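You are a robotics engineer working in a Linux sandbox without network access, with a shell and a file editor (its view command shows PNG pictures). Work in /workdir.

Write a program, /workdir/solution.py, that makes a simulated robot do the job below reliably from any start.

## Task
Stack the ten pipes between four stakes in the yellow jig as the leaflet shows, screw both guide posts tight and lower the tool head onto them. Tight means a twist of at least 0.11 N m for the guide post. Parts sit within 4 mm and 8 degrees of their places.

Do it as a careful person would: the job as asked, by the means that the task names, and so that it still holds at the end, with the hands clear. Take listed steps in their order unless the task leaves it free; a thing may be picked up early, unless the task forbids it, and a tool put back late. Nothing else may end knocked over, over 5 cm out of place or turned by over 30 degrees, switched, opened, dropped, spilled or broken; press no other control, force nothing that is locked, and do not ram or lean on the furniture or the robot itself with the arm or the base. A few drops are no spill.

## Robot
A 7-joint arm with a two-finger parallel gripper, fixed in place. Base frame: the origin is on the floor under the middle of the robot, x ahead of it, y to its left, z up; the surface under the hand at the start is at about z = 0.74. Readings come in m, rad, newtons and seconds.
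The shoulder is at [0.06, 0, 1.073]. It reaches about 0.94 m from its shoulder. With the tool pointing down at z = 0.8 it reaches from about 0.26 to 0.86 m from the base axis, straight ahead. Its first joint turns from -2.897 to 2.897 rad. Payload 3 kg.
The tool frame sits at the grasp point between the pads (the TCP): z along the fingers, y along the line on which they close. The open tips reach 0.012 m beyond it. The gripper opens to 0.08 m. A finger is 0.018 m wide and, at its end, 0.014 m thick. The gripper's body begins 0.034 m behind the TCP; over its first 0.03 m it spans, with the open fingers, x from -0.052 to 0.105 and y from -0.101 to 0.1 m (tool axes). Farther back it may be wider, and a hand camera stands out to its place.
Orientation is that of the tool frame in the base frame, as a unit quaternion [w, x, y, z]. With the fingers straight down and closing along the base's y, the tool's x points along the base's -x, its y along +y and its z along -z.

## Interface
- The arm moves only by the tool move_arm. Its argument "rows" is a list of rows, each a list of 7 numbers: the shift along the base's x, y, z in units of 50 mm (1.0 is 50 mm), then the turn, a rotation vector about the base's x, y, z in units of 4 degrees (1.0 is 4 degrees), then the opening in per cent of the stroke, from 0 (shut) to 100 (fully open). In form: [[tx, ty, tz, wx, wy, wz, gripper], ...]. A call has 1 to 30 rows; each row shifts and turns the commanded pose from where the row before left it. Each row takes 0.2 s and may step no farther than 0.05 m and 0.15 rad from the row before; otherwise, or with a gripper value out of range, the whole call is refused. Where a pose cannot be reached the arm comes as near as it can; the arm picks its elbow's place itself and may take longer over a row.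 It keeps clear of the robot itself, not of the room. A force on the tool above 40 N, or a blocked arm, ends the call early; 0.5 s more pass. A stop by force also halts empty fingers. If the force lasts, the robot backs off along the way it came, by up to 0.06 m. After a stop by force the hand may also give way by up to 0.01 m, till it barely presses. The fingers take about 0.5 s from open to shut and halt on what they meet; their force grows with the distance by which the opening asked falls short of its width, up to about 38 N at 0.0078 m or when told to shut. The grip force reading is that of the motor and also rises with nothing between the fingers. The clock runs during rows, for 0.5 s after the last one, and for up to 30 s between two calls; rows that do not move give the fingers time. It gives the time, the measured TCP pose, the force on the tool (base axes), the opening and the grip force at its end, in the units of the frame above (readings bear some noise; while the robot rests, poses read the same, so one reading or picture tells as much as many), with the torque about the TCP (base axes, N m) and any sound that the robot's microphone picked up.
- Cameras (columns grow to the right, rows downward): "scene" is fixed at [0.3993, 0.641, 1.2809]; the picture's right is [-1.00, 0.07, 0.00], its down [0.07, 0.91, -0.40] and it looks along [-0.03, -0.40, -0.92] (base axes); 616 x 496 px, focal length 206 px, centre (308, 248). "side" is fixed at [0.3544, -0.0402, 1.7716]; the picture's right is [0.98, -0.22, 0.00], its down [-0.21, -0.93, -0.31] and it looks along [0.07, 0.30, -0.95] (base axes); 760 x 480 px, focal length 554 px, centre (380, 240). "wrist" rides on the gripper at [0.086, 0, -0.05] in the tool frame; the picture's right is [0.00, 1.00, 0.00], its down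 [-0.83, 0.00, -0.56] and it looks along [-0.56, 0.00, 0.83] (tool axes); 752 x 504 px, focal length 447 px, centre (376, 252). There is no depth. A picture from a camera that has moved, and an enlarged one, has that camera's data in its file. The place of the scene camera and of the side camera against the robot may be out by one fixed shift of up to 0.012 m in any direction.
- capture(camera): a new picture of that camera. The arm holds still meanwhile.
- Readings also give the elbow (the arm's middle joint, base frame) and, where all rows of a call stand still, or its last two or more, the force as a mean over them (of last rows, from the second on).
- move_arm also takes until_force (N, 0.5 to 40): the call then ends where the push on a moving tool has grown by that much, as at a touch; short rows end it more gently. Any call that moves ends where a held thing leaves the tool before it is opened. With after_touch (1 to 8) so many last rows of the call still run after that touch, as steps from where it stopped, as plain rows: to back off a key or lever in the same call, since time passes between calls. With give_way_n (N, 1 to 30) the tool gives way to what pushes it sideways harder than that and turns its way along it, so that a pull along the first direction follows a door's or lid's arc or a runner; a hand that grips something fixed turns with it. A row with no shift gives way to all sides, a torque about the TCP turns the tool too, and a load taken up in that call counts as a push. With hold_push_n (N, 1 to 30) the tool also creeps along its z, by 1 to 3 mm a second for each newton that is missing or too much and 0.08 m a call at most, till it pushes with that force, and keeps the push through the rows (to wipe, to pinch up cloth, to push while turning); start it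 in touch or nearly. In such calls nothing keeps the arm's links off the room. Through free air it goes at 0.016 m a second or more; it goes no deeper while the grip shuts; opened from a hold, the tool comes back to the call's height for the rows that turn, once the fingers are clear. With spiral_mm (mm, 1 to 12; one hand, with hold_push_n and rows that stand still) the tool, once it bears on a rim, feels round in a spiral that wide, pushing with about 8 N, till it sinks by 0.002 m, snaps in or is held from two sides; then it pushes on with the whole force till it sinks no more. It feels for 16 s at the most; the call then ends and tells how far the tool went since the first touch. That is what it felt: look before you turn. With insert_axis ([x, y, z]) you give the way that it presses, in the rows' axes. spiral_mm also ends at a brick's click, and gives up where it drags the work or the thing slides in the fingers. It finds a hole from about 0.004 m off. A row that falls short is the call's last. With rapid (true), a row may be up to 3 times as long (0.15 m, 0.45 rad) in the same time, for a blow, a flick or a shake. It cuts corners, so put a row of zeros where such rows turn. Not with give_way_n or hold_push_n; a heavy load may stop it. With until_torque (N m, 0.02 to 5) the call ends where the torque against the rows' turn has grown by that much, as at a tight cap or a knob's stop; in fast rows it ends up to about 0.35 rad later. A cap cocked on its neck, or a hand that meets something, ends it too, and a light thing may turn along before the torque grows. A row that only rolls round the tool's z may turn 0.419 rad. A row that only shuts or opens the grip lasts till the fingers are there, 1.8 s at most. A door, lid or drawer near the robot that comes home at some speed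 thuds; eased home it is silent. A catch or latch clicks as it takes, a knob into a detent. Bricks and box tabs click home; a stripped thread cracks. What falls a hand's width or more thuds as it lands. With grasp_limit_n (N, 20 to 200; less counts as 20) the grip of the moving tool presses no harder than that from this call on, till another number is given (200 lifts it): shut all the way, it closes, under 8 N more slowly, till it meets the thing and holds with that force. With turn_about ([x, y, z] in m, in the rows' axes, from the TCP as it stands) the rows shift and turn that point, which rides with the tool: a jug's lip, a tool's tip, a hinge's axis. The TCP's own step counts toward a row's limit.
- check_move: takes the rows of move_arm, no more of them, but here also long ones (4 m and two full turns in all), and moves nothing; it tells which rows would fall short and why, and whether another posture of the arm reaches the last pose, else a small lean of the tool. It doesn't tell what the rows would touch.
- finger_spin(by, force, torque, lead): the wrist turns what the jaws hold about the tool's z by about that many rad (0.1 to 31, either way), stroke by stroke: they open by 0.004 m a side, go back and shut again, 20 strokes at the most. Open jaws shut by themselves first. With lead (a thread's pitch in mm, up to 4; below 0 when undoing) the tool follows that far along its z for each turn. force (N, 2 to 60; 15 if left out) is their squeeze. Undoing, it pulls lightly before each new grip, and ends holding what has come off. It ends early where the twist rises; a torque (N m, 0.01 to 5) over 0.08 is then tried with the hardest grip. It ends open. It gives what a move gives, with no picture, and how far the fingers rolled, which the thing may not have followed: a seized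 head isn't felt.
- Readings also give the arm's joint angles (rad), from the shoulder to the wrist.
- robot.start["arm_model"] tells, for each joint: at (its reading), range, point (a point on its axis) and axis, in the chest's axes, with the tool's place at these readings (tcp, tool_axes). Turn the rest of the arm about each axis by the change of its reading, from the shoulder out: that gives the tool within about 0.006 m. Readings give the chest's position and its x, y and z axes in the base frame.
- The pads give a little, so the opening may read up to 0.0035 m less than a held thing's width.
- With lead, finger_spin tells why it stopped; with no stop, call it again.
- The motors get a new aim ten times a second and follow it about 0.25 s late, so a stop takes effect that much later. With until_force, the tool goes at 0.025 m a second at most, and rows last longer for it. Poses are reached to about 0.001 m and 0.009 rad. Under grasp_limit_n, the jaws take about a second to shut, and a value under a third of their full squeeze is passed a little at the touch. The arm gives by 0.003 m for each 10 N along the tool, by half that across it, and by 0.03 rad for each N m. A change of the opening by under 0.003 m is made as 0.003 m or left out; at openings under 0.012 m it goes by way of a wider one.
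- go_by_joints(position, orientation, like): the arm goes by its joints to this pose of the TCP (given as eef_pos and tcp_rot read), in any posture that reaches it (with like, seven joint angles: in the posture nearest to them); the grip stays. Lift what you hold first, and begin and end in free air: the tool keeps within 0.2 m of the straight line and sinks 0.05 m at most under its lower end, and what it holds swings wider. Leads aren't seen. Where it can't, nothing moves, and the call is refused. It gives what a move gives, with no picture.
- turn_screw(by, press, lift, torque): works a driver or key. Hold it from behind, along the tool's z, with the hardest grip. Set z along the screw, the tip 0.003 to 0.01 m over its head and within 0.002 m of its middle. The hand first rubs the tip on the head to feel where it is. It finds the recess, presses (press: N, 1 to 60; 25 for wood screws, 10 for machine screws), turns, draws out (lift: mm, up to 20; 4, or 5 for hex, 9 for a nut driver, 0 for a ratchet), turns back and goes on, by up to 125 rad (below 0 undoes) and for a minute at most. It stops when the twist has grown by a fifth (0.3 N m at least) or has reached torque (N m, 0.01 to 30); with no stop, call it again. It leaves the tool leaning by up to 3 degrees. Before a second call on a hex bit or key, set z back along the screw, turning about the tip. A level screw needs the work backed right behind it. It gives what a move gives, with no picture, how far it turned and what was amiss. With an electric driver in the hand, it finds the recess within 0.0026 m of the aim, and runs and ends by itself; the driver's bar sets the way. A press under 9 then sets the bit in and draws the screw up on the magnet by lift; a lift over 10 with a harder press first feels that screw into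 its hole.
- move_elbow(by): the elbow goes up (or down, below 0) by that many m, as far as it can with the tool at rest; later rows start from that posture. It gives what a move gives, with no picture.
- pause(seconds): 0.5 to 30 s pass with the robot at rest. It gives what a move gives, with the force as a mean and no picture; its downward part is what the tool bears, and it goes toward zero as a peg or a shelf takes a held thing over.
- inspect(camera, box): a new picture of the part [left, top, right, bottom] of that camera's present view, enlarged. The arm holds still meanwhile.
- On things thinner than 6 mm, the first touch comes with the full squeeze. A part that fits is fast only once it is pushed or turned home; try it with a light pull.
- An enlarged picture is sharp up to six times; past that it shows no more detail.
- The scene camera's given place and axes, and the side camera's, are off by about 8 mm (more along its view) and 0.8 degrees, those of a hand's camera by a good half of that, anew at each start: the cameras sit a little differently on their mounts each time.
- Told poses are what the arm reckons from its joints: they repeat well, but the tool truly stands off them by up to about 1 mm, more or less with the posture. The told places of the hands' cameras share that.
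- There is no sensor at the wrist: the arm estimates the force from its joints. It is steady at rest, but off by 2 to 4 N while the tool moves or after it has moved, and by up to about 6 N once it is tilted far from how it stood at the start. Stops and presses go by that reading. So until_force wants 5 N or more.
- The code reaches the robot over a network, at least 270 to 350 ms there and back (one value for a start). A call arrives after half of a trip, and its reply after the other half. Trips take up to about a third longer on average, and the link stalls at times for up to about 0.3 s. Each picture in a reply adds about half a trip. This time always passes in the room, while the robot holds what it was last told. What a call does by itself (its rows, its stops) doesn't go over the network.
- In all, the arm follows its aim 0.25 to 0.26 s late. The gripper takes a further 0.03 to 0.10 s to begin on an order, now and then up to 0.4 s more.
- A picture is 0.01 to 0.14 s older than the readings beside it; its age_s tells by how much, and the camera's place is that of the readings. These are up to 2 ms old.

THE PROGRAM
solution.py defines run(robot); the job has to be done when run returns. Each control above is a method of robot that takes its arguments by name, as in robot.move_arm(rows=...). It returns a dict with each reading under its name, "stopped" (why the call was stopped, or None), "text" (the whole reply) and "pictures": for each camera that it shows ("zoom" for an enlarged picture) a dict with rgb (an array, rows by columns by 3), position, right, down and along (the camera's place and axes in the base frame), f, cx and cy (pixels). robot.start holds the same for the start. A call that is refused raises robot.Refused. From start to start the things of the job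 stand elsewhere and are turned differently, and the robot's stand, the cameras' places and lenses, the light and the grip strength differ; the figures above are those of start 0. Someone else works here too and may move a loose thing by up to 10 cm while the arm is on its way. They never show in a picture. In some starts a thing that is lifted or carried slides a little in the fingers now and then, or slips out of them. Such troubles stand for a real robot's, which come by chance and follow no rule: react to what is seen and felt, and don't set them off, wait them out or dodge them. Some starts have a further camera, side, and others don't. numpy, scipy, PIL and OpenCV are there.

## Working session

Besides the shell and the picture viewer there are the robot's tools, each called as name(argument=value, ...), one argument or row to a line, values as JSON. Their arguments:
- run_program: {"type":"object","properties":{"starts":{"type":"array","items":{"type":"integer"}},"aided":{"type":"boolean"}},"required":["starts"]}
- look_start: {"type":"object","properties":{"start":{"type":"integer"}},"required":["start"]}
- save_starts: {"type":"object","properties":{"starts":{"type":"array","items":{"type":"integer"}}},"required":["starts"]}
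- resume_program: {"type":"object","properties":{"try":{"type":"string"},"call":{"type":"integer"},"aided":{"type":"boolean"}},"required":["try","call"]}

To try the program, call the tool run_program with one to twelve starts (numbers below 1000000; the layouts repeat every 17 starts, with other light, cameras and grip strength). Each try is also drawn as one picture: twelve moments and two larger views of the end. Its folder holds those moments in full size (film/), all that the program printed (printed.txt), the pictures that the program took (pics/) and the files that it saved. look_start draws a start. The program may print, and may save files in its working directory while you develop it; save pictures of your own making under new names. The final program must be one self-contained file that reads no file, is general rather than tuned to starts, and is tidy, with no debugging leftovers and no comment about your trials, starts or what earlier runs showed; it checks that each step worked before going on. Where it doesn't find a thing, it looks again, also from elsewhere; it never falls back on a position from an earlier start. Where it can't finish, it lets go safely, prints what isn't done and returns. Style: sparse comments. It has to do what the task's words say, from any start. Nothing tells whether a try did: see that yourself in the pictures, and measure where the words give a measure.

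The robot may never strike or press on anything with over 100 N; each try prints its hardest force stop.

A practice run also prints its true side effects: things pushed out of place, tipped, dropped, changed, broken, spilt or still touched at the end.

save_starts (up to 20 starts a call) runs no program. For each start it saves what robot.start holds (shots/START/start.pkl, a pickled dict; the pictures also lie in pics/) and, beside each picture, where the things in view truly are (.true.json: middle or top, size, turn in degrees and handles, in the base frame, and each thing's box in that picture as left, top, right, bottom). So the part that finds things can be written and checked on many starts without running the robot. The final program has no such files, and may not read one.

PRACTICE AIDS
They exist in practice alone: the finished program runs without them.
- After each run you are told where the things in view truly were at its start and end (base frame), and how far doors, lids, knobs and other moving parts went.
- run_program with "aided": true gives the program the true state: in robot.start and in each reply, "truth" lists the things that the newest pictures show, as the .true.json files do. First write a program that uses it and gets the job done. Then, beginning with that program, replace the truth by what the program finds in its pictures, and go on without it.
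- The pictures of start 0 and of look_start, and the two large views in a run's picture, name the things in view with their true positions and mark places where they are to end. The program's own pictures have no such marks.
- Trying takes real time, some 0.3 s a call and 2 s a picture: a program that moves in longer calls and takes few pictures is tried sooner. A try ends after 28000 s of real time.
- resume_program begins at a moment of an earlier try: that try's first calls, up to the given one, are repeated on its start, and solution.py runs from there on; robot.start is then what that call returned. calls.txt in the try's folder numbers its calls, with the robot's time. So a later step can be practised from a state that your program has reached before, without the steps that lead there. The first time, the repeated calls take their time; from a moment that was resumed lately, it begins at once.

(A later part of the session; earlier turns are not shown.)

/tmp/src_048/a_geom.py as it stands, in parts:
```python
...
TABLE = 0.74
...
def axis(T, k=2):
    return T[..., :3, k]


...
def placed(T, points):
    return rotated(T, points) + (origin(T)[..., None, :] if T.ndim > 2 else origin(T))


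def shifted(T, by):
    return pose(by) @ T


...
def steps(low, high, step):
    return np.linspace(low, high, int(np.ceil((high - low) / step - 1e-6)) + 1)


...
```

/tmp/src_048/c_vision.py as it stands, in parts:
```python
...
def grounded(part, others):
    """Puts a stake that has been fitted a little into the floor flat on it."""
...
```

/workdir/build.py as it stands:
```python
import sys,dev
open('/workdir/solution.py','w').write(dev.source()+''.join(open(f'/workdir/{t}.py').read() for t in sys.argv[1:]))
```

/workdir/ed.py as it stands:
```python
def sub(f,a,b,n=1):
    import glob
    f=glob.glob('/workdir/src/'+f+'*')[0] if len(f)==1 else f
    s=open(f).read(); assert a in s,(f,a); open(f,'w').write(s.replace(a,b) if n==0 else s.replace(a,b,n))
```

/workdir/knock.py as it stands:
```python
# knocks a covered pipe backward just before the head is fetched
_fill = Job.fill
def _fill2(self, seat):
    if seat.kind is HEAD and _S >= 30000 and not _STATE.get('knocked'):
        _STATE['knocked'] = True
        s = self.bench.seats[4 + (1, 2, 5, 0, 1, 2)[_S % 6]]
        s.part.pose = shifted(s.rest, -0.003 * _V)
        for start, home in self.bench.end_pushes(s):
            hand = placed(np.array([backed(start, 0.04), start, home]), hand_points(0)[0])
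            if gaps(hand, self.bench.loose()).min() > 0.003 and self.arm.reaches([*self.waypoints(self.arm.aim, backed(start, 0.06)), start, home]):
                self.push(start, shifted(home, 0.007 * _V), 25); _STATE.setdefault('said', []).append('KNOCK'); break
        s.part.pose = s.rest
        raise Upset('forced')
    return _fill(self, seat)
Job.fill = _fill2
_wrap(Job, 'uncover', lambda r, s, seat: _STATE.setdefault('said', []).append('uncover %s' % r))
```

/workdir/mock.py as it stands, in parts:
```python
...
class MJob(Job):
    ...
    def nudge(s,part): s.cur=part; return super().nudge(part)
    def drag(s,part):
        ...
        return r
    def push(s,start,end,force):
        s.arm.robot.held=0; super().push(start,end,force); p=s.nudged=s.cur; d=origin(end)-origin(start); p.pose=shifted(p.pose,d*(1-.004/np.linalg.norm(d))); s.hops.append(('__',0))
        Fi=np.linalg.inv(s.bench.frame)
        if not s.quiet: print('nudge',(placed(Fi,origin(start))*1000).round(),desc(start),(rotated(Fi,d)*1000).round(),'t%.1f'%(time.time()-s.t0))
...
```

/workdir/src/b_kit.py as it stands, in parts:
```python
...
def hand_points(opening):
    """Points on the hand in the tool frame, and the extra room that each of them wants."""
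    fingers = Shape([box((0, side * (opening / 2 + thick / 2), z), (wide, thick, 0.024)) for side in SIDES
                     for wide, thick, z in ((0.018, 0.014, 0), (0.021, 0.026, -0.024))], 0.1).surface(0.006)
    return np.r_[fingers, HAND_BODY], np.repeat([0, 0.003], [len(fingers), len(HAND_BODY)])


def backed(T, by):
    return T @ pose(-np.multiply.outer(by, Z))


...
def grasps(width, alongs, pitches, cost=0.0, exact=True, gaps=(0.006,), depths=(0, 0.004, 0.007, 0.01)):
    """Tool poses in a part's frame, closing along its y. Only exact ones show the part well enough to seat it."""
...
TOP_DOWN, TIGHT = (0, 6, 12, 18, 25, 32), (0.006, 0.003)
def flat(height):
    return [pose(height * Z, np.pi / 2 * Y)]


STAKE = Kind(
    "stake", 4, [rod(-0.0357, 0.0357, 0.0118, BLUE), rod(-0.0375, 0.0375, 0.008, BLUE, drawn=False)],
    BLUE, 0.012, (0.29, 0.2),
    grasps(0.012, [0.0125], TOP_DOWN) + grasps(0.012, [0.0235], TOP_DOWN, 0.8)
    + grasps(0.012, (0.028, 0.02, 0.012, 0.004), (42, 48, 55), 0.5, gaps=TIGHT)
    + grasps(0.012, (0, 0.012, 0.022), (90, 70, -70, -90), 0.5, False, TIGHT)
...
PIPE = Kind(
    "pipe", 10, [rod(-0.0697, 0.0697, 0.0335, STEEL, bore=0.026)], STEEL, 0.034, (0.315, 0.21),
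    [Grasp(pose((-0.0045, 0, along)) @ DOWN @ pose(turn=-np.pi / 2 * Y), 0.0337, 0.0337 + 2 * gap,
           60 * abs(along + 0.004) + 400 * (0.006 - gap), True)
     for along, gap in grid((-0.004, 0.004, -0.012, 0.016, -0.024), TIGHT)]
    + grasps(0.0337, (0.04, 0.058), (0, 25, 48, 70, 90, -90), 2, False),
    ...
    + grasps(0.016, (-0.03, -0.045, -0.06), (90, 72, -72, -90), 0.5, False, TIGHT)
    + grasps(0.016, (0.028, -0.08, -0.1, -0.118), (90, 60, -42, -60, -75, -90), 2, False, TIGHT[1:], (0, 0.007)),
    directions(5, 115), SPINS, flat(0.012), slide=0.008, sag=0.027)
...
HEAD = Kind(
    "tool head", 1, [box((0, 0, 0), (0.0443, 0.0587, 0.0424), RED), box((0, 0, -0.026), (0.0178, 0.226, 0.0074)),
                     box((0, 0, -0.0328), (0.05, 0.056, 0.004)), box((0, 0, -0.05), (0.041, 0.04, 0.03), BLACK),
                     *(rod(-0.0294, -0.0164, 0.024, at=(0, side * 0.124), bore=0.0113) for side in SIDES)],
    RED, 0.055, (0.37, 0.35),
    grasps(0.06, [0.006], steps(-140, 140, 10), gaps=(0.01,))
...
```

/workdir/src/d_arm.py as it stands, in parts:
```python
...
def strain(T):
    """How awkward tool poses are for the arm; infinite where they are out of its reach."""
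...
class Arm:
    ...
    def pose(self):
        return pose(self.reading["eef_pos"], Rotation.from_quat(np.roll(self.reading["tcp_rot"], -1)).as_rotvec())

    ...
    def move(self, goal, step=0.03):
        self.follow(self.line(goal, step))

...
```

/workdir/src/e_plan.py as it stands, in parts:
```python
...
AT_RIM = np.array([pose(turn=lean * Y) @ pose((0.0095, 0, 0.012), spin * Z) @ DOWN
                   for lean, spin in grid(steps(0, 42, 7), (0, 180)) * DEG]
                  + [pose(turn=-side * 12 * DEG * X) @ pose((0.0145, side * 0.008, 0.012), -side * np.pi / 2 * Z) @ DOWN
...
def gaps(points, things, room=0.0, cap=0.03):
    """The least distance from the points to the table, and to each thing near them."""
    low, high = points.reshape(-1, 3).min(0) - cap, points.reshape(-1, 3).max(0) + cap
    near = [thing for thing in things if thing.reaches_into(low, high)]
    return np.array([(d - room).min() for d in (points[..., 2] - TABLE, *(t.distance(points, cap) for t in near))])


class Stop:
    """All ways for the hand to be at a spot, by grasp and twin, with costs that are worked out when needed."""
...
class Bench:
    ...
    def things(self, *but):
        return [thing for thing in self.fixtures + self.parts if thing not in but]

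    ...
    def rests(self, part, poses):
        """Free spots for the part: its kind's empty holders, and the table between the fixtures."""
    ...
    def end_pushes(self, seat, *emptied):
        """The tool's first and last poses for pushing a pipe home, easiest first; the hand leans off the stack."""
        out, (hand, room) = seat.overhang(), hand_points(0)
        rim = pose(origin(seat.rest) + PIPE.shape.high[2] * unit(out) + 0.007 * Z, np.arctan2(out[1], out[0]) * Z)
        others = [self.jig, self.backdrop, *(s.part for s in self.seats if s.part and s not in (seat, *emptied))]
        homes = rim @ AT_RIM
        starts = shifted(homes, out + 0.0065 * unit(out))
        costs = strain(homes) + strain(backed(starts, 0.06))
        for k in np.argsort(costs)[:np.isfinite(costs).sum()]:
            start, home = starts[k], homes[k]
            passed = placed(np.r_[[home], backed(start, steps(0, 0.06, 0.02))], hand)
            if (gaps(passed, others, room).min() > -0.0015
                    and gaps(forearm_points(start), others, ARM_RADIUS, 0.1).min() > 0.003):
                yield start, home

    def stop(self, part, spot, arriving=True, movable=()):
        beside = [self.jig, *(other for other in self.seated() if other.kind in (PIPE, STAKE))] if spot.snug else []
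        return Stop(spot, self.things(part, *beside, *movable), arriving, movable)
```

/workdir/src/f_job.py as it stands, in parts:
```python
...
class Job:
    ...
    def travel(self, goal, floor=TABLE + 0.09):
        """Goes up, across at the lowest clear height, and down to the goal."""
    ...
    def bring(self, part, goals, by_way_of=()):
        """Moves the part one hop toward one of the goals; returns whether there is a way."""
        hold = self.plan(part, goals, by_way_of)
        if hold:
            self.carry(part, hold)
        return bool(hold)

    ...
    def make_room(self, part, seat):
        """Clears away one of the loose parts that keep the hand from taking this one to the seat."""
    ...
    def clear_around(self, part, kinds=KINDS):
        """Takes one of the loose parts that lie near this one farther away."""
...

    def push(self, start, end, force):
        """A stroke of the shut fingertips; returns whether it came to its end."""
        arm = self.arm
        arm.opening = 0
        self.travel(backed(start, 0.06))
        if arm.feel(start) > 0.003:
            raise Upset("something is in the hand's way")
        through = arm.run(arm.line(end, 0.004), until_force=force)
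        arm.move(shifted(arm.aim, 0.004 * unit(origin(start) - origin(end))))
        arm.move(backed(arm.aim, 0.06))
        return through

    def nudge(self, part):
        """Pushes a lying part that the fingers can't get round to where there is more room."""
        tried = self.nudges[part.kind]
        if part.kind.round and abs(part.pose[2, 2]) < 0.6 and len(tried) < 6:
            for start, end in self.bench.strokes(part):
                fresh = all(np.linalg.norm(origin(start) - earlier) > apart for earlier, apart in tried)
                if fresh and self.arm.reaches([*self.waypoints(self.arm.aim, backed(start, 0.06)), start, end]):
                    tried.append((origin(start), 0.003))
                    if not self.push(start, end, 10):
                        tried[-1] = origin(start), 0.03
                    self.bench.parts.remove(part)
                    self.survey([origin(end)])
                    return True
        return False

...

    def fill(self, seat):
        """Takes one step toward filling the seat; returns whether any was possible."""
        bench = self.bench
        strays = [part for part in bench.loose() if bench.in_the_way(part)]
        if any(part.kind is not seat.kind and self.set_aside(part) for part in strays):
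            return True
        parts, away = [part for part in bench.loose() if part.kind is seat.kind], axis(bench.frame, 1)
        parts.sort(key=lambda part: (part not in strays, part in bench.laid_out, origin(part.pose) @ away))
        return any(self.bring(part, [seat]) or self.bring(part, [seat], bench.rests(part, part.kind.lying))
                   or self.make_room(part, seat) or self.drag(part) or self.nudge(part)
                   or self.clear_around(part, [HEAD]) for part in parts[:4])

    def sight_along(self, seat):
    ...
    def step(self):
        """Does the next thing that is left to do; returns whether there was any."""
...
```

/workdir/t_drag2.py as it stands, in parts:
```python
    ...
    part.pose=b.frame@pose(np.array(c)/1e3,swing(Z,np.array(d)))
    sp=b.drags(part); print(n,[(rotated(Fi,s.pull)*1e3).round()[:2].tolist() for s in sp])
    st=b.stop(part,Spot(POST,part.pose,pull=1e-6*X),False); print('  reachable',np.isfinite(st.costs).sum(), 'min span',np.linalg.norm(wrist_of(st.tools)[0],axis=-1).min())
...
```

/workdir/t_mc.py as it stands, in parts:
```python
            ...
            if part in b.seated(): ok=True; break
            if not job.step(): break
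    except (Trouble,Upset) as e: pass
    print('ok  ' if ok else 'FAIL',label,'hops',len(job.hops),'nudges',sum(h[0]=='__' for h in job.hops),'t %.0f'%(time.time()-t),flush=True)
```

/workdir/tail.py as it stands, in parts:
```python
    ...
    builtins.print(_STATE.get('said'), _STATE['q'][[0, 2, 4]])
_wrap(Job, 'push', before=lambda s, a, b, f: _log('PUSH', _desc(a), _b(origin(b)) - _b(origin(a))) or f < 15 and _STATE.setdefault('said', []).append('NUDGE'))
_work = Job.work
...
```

```bash
cd /workdir && cat t_back.py | head -20; timeout 200 python t_back.py | cut -c1-120; cat > /tmp/e5.py <<'E'
from ed import sub
sub('b','TIGHT[1:], (0, 0.007)),','TIGHT[1:], (0, 0.007, 0.0103)),')
sub('b','''    + grasps(0.016, (0.028, -0.08, -0.1, -0.118), (90, 60, -42, -60, -75, -90), 2, False, TIGHT[1:], (0, 0.007, 0.0103)),''',
'''    + grasps(0.016, (0.028, -0.08, -0.1, -0.118), (90, 60, -42, -60, -72, -90), 2, False, [0.003], (0, 0.007, 0.01)),''')
sub('e','''        costs = strain(homes) + strain(backed(starts, 0.06))
''','''        costs = strain(homes) + strain(starts)
''')
sub('e','''np.r_[[home], backed(start, steps(0, 0.06, 0.02))], hand)''','''np.r_[[home], shifted(start, np.outer(steps(0, 0.08, 0.02), Z))], hand)''')
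sub('f','''    def push(self, start, end, force):
        """A stroke of the shut fingertips; returns whether it came to its end."""
        arm = self.arm
        arm.opening = 0
        self.travel(backed(start, 0.06))''','''    def push(self, start, end, away, force):
        """A stroke of the shut fingertips, which come and go by that shift; returns whether it came to its end."""
        arm = self.arm
        arm.opening = 0
        self.travel(shifted(start, away))''')
sub('f','''        arm.move(backed(arm.aim, 0.06))
        return through''','''        arm.move(shifted(arm.aim, away))
        return through''')
sub('f','''self.push(start, end, 10):''','''self.push(start, end, -0.06 * axis(start), 10):''')
sub('f','''            hand = placed(np.array([backed(start, 0.04), start, home]), hand_points(0)[0])''','''            above = shifted(start, 0.06 * Z)
            hand = placed(np.array([above, start, home]), hand_points(0)[0])''')
sub('f','''self.arm.aim, backed(start, 0.06)), start, home]):
                self.push(start, home, 20)''','''self.arm.aim, above), start, home]):
                self.push(start, home, 0.06 * Z, 20)''')
sub('mock.py','def push(s,start,end,force):','def push(s,start,end,away,force):')
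sub('mock.py','super().push(start,end,force)','super().push(start,end,away,force)')
sub('tail.py','lambda s, a, b, f:','lambda s, a, b, aw, f:')
sub('knock.py','shifted(home, 0.007 * _V), 25)','shifted(home, 0.007 * _V), 0.06 * Z, 25)')
E
PYTHONPATH=/workdir python /tmp/e5.py; awk 'length>120' src/*.py;  timeout 200 python t_back.py | cut -c1-120; python t_drag2.py | grep -v "^[0-9]"
```

```text
from mock import *
import mock
def rim(leans): return np.array([pose(turn=lean * Y) @ pose((0.0095, 0, 0.012), spin * Z) @ DOWN for lean, spin in grid(leans, (0, 180)) * DEG] + list(AT0[-2:]))
AT0=mock.AT_RIM
print(len(HEAD.grasps))
for n in range(17):
    job=make(n); b=job.bench; out=[]
    for s in b.seats[:16]:
        p=[p for p in b.parts if p.kind is s.kind and p not in b.seated()][0]; p.pose=s.rest; b.match()
    seats=b.seats[4:14]
    for leans,top in ((steps(0,42,7),1),(steps(0,42,7),0),(steps(0,42,6),0)):
        mock.AT_RIM=rim(leans); keep=seats[-1].part
        if not top: seats[-1].part=None
        o=''
        for s in seats[:9]:
            s.part.pose=shifted(s.rest,0.0045*axis(b.frame,1)); o+='x' if next(b.end_pushes(s),None) is not None else '.'; s.part.pose=s.rest
        seats[-1].part=keep; out.append(o[:4]+' '+o[4:7]+' '+o[7:])
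    print(n,'r %.3f'%np.linalg.norm(origin(b.frame)[:2]-SHOULDER[:2]),LEAF[n][1],' | '.join(out))
37
0 r 0.527 201 x..x xxx xx | xxxx xxx xx | xxxx xxx xx
1 r 0.626 197 .... x.x xx | .... xxx xx | .... xxx xx
2 r 0.524 196 x..x xxx xx | xxxx xxx xx | xxxx xxx xx
3 r 0.626 250 .... x.x xx | .... xxx xx | .... xxx xx
4 r 0.577 205 x..x xxx xx | xxxx xxx xx | xxxx xxx xx
5 r 0.623 190 .... x.x xx | .... xxx xx | .... xxx xx
6 r 0.573 216 x..x xxx xx | xxxx xxx xx | xxxx xxx xx
7 r 0.623 223 .... x.x xx | .... xxx xx | .... xxx xx
8 r 0.573 271 x..x xxx xx | xxxx xxx xx | xxxx xxx xx
9 r 0.626 237 .... x.x xx | .... xxx xx | .... xxx xx
10 r 0.578 278 x..x xxx xx | xxxx xxx xx | xxxx xxx xx
11 r 0.623 193 .... x.x xx | .... xxx xx | .... xxx xx
12 r 0.676 264 .... x.x xx | .... xxx xx | .... xxx xx
13 r 0.623 247 .... x.x xx | .... xxx xx | .... xxx xx
14 r 0.626 217 .... x.x xx | .... xxx xx | .... xxx xx
15 r 0.573 222 x..x xxx xx | xxxx xxx xx | xxxx xxx xx
16 r 0.573 244 x..x xxx xx | xxxx xxx xx | xxxx xxx xx
37
0 r 0.527 201 x..x xxx xx | xxxx xxx xx | xxxx xxx xx
1 r 0.626 197 ...x xxx xx | ..xx xxx xx | xxxx xxx xx
2 r 0.524 196 x..x xxx xx | xxxx xxx xx | xxxx xxx xx
3 r 0.626 250 ...x xxx xx | ..xx xxx xx | xxxx xxx xx
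4 r 0.577 205 x..x xxx xx | xxxx xxx xx | xxxx xxx xx
5 r 0.623 190 ...x xxx xx | .xxx xxx xx | xxxx xxx xx
6 r 0.573 216 x..x xxx xx | xxxx xxx xx | xxxx xxx xx
7 r 0.623 223 ...x xxx xx | .xxx xxx xx | xxxx xxx xx
8 r 0.573 271 x..x xxx xx | xxxx xxx xx | xxxx xxx xx
9 r 0.626 237 ...x xxx xx | ..xx xxx xx | xxxx xxx xx
10 r 0.578 278 x..x xxx xx | xxxx xxx xx | xxxx xxx xx
11 r 0.623 193 x... xxx xx | xxx. xxx xx | xxxx xxx xx
12 r 0.676 264 .... x.x xx | .... xxx xx | .... xxx xx
13 r 0.623 247 x... xxx xx | xxx. xxx xx | xxxx xxx xx
14 r 0.626 217 ...x xxx xx | ..xx xxx xx | xxxx xxx xx
15 r 0.573 222 x..x xxx xx | xxxx xxx xx | xxxx xxx xx
16 r 0.573 244 x..x xxx xx | xxxx xxx xx | xxxx xxx xx
  reachable 0 min span 0.7344304524107905
  reachable 1 min span 0.6668841316858122
    -4.1 [  -7.    0. -100.] tilt  2 yaw   23 span 0.707 SOCKET -4.1 [ -9. -25.  12.] cost inf
```

```bash
cd /workdir && sed -i 's/grid(steps(0, 42, 7), (0, 180))/grid(steps(0, 42, 3), (0, 180))/' src/e_plan.py && sed -n '/^def grounded/,/^def [a-z_]*(/p' src/c_vision.py | head -24; cat /tmp/s49.txt | cut -c1-140
```

```text
def grounded(part, others):
    """Puts a stake that has been fitted a little into the floor flat on it."""
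    floor = floor_under(part, others)
    if part.kind is STAKE and part.pose[2, 3] < floor + 0.0068:
        level = turned(part.pose, swing(axis(part.pose), axis(part.pose) * (1, 1, 0)))
        part.pose = shifted(level, (floor + 0.006 - part.pose[2, 3]) * Z)
    return part


def socket_of(part):
```

```bash
cd /workdir && cat > /tmp/e6.py <<'E'
from ed import sub
sub('c','''    """Puts a stake that has been fitted a little into the floor flat on it."""''','''    """Lifts a part that has been fitted a little into the floor, and lays such a stake flat."""''')
sub('c','''        part.pose = shifted(level, (floor + 0.006 - part.pose[2, 3]) * Z)
    return part''','''        part.pose = shifted(level, (floor + 0.006 - part.pose[2, 3]) * Z)
    part.pose = shifted(part.pose, max(TABLE - placed(part.pose, part.kind.skin)[:, 2].min(), 0) * Z)
    return part''')
sub('t_drag2.py','    sp=b.drags','    grounded(part,b.fixtures); sp=b.drags')
E
PYTHONPATH=/workdir python /tmp/e6.py; grep -n "grounded" src/*.py; python t_drag2.py | grep -v "^[0-9]"; sleep 200; cat /tmp/s49.txt | cut -c1-140
```

```text
src/c_vision.py:168:def grounded(part, others):
src/c_vision.py:207:        core = placed(grounded(part, others).pose, kind.core)
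src/f_job.py:117:                    part.pose = grounded(seen, bench.fixtures).pose
  reachable 0 min span 0.7341854732353112
  reachable 3 min span 0.6662962925371861
    -2.9 [  -7.    0. -118.] tilt  2 yaw   23 span 0.690 SOCKET -2.9 [ -9. -25.  12.] cost inf
    -4.1 [  -7.    0. -100.] tilt  2 yaw   23 span 0.707 SOCKET -4.1 [ -9. -25.  12.] cost inf
    -4.5 [  -7.    0. -100.] tilt  7 yaw   23 span 0.698 SOCKET -4.5 [ -9. -25.  12.] cost inf
```

```bash
cd /workdir && timeout 250 python t_case2.py 15 stake 0 -330 51 6 0.12 0.99 0 2>&1 | head -9 | cut -c1-150; for i in $(seq 28); do [ -s /tmp/s49.txt ] && break; sleep 10; done; cut -c1-135 /tmp/s49.txt
```

```text
source [0. 0. 0.]
    -4.2 0.012 [ 7.  0. 22.] tilt  0 yaw  -38 span 0.626 pipe -4.2 [ 21. -72. -34.] cost inf
    -4.2 0.012 [ 7.  0. 22.] tilt  0 yaw  -38 span 0.626 pipe -4.2 [ 21. -72. -34.] cost inf
    -4.2 0.012 [-7.  0. 22.] tilt  0 yaw  142 span 0.626 pipe -4.2 [-21.  72. -34.] cost inf
    -4.2 0.012 [-7.  0. 22.] tilt  0 yaw  142 span 0.626 pipe -4.2 [-21.  72. -34.] cost inf
    -5.1 0.075 [-10.  -7.   0.] tilt  0 yaw   52 span 0.647 pipe -5.2 [  5. -66. -12.] cost inf
    -5.1 0.075 [-9.  4.  0.] tilt 22 yaw   53 span 0.693 pipe -9.3 [ 9. 49. 12.] cost inf
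pipe [-262.   64.   31.] tilt  0 yaw   66 span 0.615 -> [-500. -115.   17.] tilt  7 yaw  131 span 0.614 g [ -4.   0. -12.] rows 97 zmax 1.10 t23.0
pipe [-262.    0.   31.] tilt  7 yaw   63 span 0.583 -> [ 25. 125.  17.] tilt  0 yaw  -91 span 0.618 g [-4.  0. -4.] rows 99 zmax 0.87 t25.4
pipe [-262.   64.   31.] tilt  0 yaw   66 span 0.615 -> [-500. -115.   17.] tilt  7 yaw  131 span 0.614 g [ -4.   0. -12.] rows 97 zmax
pipe [-262.    0.   31.] tilt  7 yaw   63 span 0.583 -> [ 25. 125.  17.] tilt  0 yaw  -91 span 0.618 g [-4.  0. -4.] rows 99 zmax 0.87 
pipe [-262.  128.   31.] tilt  0 yaw   69 span 0.669 -> [ 445. -155.   17.] tilt  7 yaw  136 span 0.512 g [ -4.   0. -24.] rows 124 zma
nudge [-333.  107.   15.] tilt  0 yaw   55 span 0.693 [ -6. -50.   0.] t36.7
stake [-400.  -27.   43.] tilt  0 yaw    7 span 0.612 -> [83. 45. 49.] tilt  0 yaw   50 span 0.535 g [ 0.  0. 12.] rows 71 zmax 0.91 t6
nudge [-347.  -49.   20.] tilt  0 yaw   47 span 0.568 [ 3. 25.  0.] t26.0
nudge [-356.   26.   23.] tilt 20 yaw  185 span 0.580 [25. -3.  0.] t56.8
stake [-400.   28.   43.] tilt  0 yaw    9 span 0.655 -> [-83.  45.  49.] tilt  0 yaw   49 span 0.544 g [ 0.  0. 12.] rows 96 zmax 0.91
stake [-400.   83.   43.] tilt  6 yaw   27 span 0.683 -> [ 83. -45.  49.] tilt  6 yaw   35 span 0.431 g [ 0.  0. 12.] rows 78 zmax 0.93
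pipe [ 445. -155.   17.] tilt  7 yaw  135 span 0.497 -> [58.  0. 50.] tilt  0 yaw    3 span 0.486 g [-4.  0. -4.] rows 85 zmax 0.94 t19
pipe [-262. -128.   31.] tilt  7 yaw   57 span 0.434 -> [ 7.  0. 57.] tilt  0 yaw   -3 span 0.485 g [-4.  0. -4.] rows 78 zmax 0.89 t38
pipe [ 262. -128.   31.] tilt  7 yaw  118 span 0.405 -> [-31.   0.  57.] tilt  0 yaw   -6 span 0.488 g [-4.  0. -4.] rows 78 zmax 0.89 
pipe [-500. -115.   17.] tilt  7 yaw  131 span 0.608 -> [-58.   0.  58.] tilt 27 yaw   -9 span 0.516 g [-4.  0. -4.] rows 125 zmax 0.89
pipe [-262.  -64.   31.] tilt  0 yaw   60 span 0.506 -> [39.  0. 78.] tilt  0 yaw    1 span 0.483 g [-4.  0. -4.] rows 77 zmax 0.90 t37
pipe [262. -64.  31.] tilt  7 yaw  115 span 0.460 -> [-12.   0.  83.] tilt  0 yaw   -4 span 0.484 g [-4.  0. -4.] rows 80 zmax 0.92 t39
pipe [262.   0.  31.] tilt  7 yaw  112 span 0.517 -> [-51.   0.  83.] tilt  0 yaw   -8 span 0.488 g [-4.  0. -4.] rows 80 zmax 0.92 t39
pipe [262.  64.  31.] tilt  7 yaw  110 span 0.576 -> [ 19.   0. 105.] tilt  0 yaw   -1 span 0.481 g [-4.  0. -4.] rows 79 zmax 0.93 t39
nudge [76. 88. 34.] tilt 20 yaw  139 span 0.642 [-0. 25.  0.] t48.0
pipe [262. 128.  31.] tilt  7 yaw  108 span 0.635 -> [-31.   0. 111.] tilt  0 yaw   -6 span 0.484 g [-4.  0. -4.] rows 70 zmax 0.94 t67
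nudge [-63. 146.  26.] tilt  0 yaw  172 span 0.645 [25.  0.  0.] t49.3
nudge [137. 142.  29.] tilt 20 yaw  143 span 0.588 [-25.   0.   0.] t78.9
nudge [ 71. 184.  28.] tilt 20 yaw  138 span 0.631 [  0. -25.   0.] t116.4
nudge [115. 119.  30.] tilt 20 yaw  142 span 0.689 [-80.  -0.   0.] t151.0
pipe [-51. 125.  17.] tilt 42 yaw   80 span 0.674 -> [ 445. -155.   17.] tilt 42 yaw  -43 span 0.661 g [-4.  0. 40.] rows 121 zmax 1.00
pipe [ 445. -155.   17.] tilt  7 yaw  135 span 0.497 -> [  0.   0. 133.] tilt  0 yaw   -3 span 0.482 g [-4.  0. -4.] rows 105 zmax 0.96
FAIL 49 L15 k0 [-330.   51.    6.] [ 0.12  0.99 -0.  ] hops 25 nudges 8 t 802
```

```bash
cd /workdir && grep -n "def source" -A6 dev.py | head; rm -rf /tmp/old && mkdir /tmp/old && cp -r src /tmp/old/ && cat > /tmp/e7.py <<'E'
from ed import sub
sub('f','''        return any(self.bring(part, [seat]) or self.bring(part, [seat], bench.rests(part, part.kind.lying))
                   or self.make_room(part, seat) or self.drag(part) or self.nudge(part)
                   or self.clear_around(part, [HEAD]) for part in parts[:4])
''','''        return any(self.fetch(part, seat) or (part in strays and self.free(part, seat)) for part in parts[:4]) or any(
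            self.free(part, seat) for part in parts[:4] if part not in strays)
''')
sub('f','''    def fill(self, seat):''','''    def fetch(self, part, seat):
        return self.bring(part, [seat]) or self.bring(part, [seat], self.bench.rests(part, part.kind.lying))

    def free(self, part, seat):
        return self.make_room(part, seat) or self.drag(part) or self.nudge(part) or self.clear_around(part, [HEAD])

    def fill(self, seat):''')
sub('f','''        return any(self.fetch(part, seat) or (part in strays and self.free(part, seat)) for part in parts[:4]) or any(
            self.free(part, seat) for part in parts[:4] if part not in strays)
''','''        return (any(self.fetch(part, seat) or (part in strays and self.free(part, seat)) for part in parts[:4])
                or any(self.free(part, seat) for part in parts[:4] if part not in strays))
''')
sub('e','''        return Stop(spot, self.things(part, *beside, *movable), arriving, movable)''',
'''        # What is put on the table must still be within reach once the stack has grown.
        parked = arriving and spot not in self.seats + self.homes
        to_come = [seat.body for seat in self.seats if parked and seat.kind is PIPE and not seat.part]
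        return Stop(spot, self.things(part, *beside, *movable) + to_come, arriving, movable)''')
sub('t_mc.py','''            if not job.step(): break
''','''            if not job.step() or (part.kind is STAKE and b.seats[4].part): break
''')
sub('t_mc.py',"""'hops',len(job.hops),""","""'pipes',sum(h[0]=='pipe' for h in job.hops),'hops',sum(not h[1] for h in job.hops),""")
sub('mock.py','''p.pose=shifted(p.pose,d*(1-.004/np.linalg.norm(d))); s.hops''','''T0=p.pose; o=s.bench.things(p); g0=min(gaps(placed(T0,p.kind.skin),o).min(),-.001)-.0005
        for f in np.linspace(0,1-.004/np.linalg.norm(d),25):
            if gaps(placed(shifted(T0,d*f),p.kind.skin),o).min()<g0: break
            p.pose=shifted(T0,d*f)
        s.hops''')
E
PYTHONPATH=/workdir python /tmp/e7.py; awk 'length>120' src/*.py; cat dev.py | head -12
```

```text
3:def source(parts=None):
4-    return '\n\n'.join(open(f).read() for f in sorted(glob.glob('/workdir/src/*.py')) if parts is None or f.split('/')[-1][0] in parts)
5-U=np.array([1,-1,0])/2**.5; V=np.array([1,1,0])/2**.5
6-def load(run):
7-    L=pickle.load(open(glob.glob(f'/workdir/runs/{run}')[0]+'/log.pkl','rb'))
8-    T=[t for l in L[:12] for t in l['truth']]
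9-    J=np.array([t for t in T if t['name']=='guide post'][0]['centre'])-.4*U+.045*V; J[2]=.75
import pickle,glob,sys,time,numpy as np,cv2
np.set_printoptions(precision=4,suppress=True,linewidth=170)
def source(parts=None):
    return '\n\n'.join(open(f).read() for f in sorted(glob.glob('/workdir/src/*.py')) if parts is None or f.split('/')[-1][0] in parts)
U=np.array([1,-1,0])/2**.5; V=np.array([1,1,0])/2**.5
def load(run):
    L=pickle.load(open(glob.glob(f'/workdir/runs/{run}')[0]+'/log.pkl','rb'))
    T=[t for l in L[:12] for t in l['truth']]
    J=np.array([t for t in T if t['name']=='guide post'][0]['centre'])-.4*U+.045*V; J[2]=.75
    return L,J
def draw(view,things,k=2,crop=None,hid=None):
    im=cv2.resize(np.ascontiguousarray(view.rgb[...,::-1]),None,fx=k,fy=k,interpolation=cv2.INTER_CUBIC)
```

```bash
cd /workdir && pkill -f t_mc; sed -i "s#glob.glob('/workdir/src/\*.py')#glob.glob(__import__('os').environ.get('SRC','/workdir/src')+'/*.py')#" dev.py && (SRC=/tmp/old/src timeout 540 python t_mc.py stake "[3,5,43,46,48,41,8,49]" > /tmp/s1.txt & timeout 540 python t_mc.py stake "[3,5,43,46,48,41,8,49]" > /tmp/s2.txt; wait); echo old; cut -c1-110 /tmp/s1.txt; echo new; cut -c1-110 /tmp/s2.txt
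```

```text
old
ok   3 L3 k3 [-369.  -16.    9.] [-0.92  0.38  0.13] pipes 1 hops 3 nudges 0 t 48
ok   5 L5 k2 [-349.  148.    6.] [-0.02 -1.   -0.  ] pipes 2 hops 2 nudges 0 t 47
ok   43 L9 k2 [-333.   85.    6.] [-0.01  1.   -0.  ] pipes 3 hops 5 nudges 0 t 131
ok   46 L12 k2 [-144.   25.   18.] [-0.99 -0.15 -0.  ] pipes 0 hops 3 nudges 0 t 29
ok   48 L14 k0 [-366.  -52.   10.] [-0.98 -0.15  0.14] pipes 1 hops 2 nudges 0 t 71
ok   41 L7 k2 [-96.  29.  18.] [ 0.4  -0.92  0.  ] pipes 1 hops 2 nudges 0 t 75
ok   8 L8 k2 [-243.   36.    8.] [-0.93  0.36 -0.09] pipes 3 hops 5 nudges 0 t 79
new
ok   3 L3 k3 [-369.  -16.    9.] [-0.92  0.38  0.13] pipes 1 hops 3 nudges 0 t 49
ok   5 L5 k2 [-349.  148.    6.] [-0.02 -1.   -0.  ] pipes 2 hops 2 nudges 0 t 39
ok   43 L9 k2 [-333.   85.    6.] [-0.01  1.   -0.  ] pipes 2 hops 3 nudges 0 t 90
ok   46 L12 k2 [-144.   25.   18.] [-0.99 -0.15 -0.  ] pipes 0 hops 2 nudges 0 t 24
ok   48 L14 k0 [-366.  -52.   10.] [-0.98 -0.15  0.14] pipes 1 hops 2 nudges 0 t 44
ok   41 L7 k2 [-96.  29.  18.] [ 0.4  -0.92  0.  ] pipes 1 hops 2 nudges 0 t 78
```

```bash
cd /workdir && pkill -f t_mc; python build.py tail drops && cp -r src /tmp/src_055
```

```text
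(no output)
```

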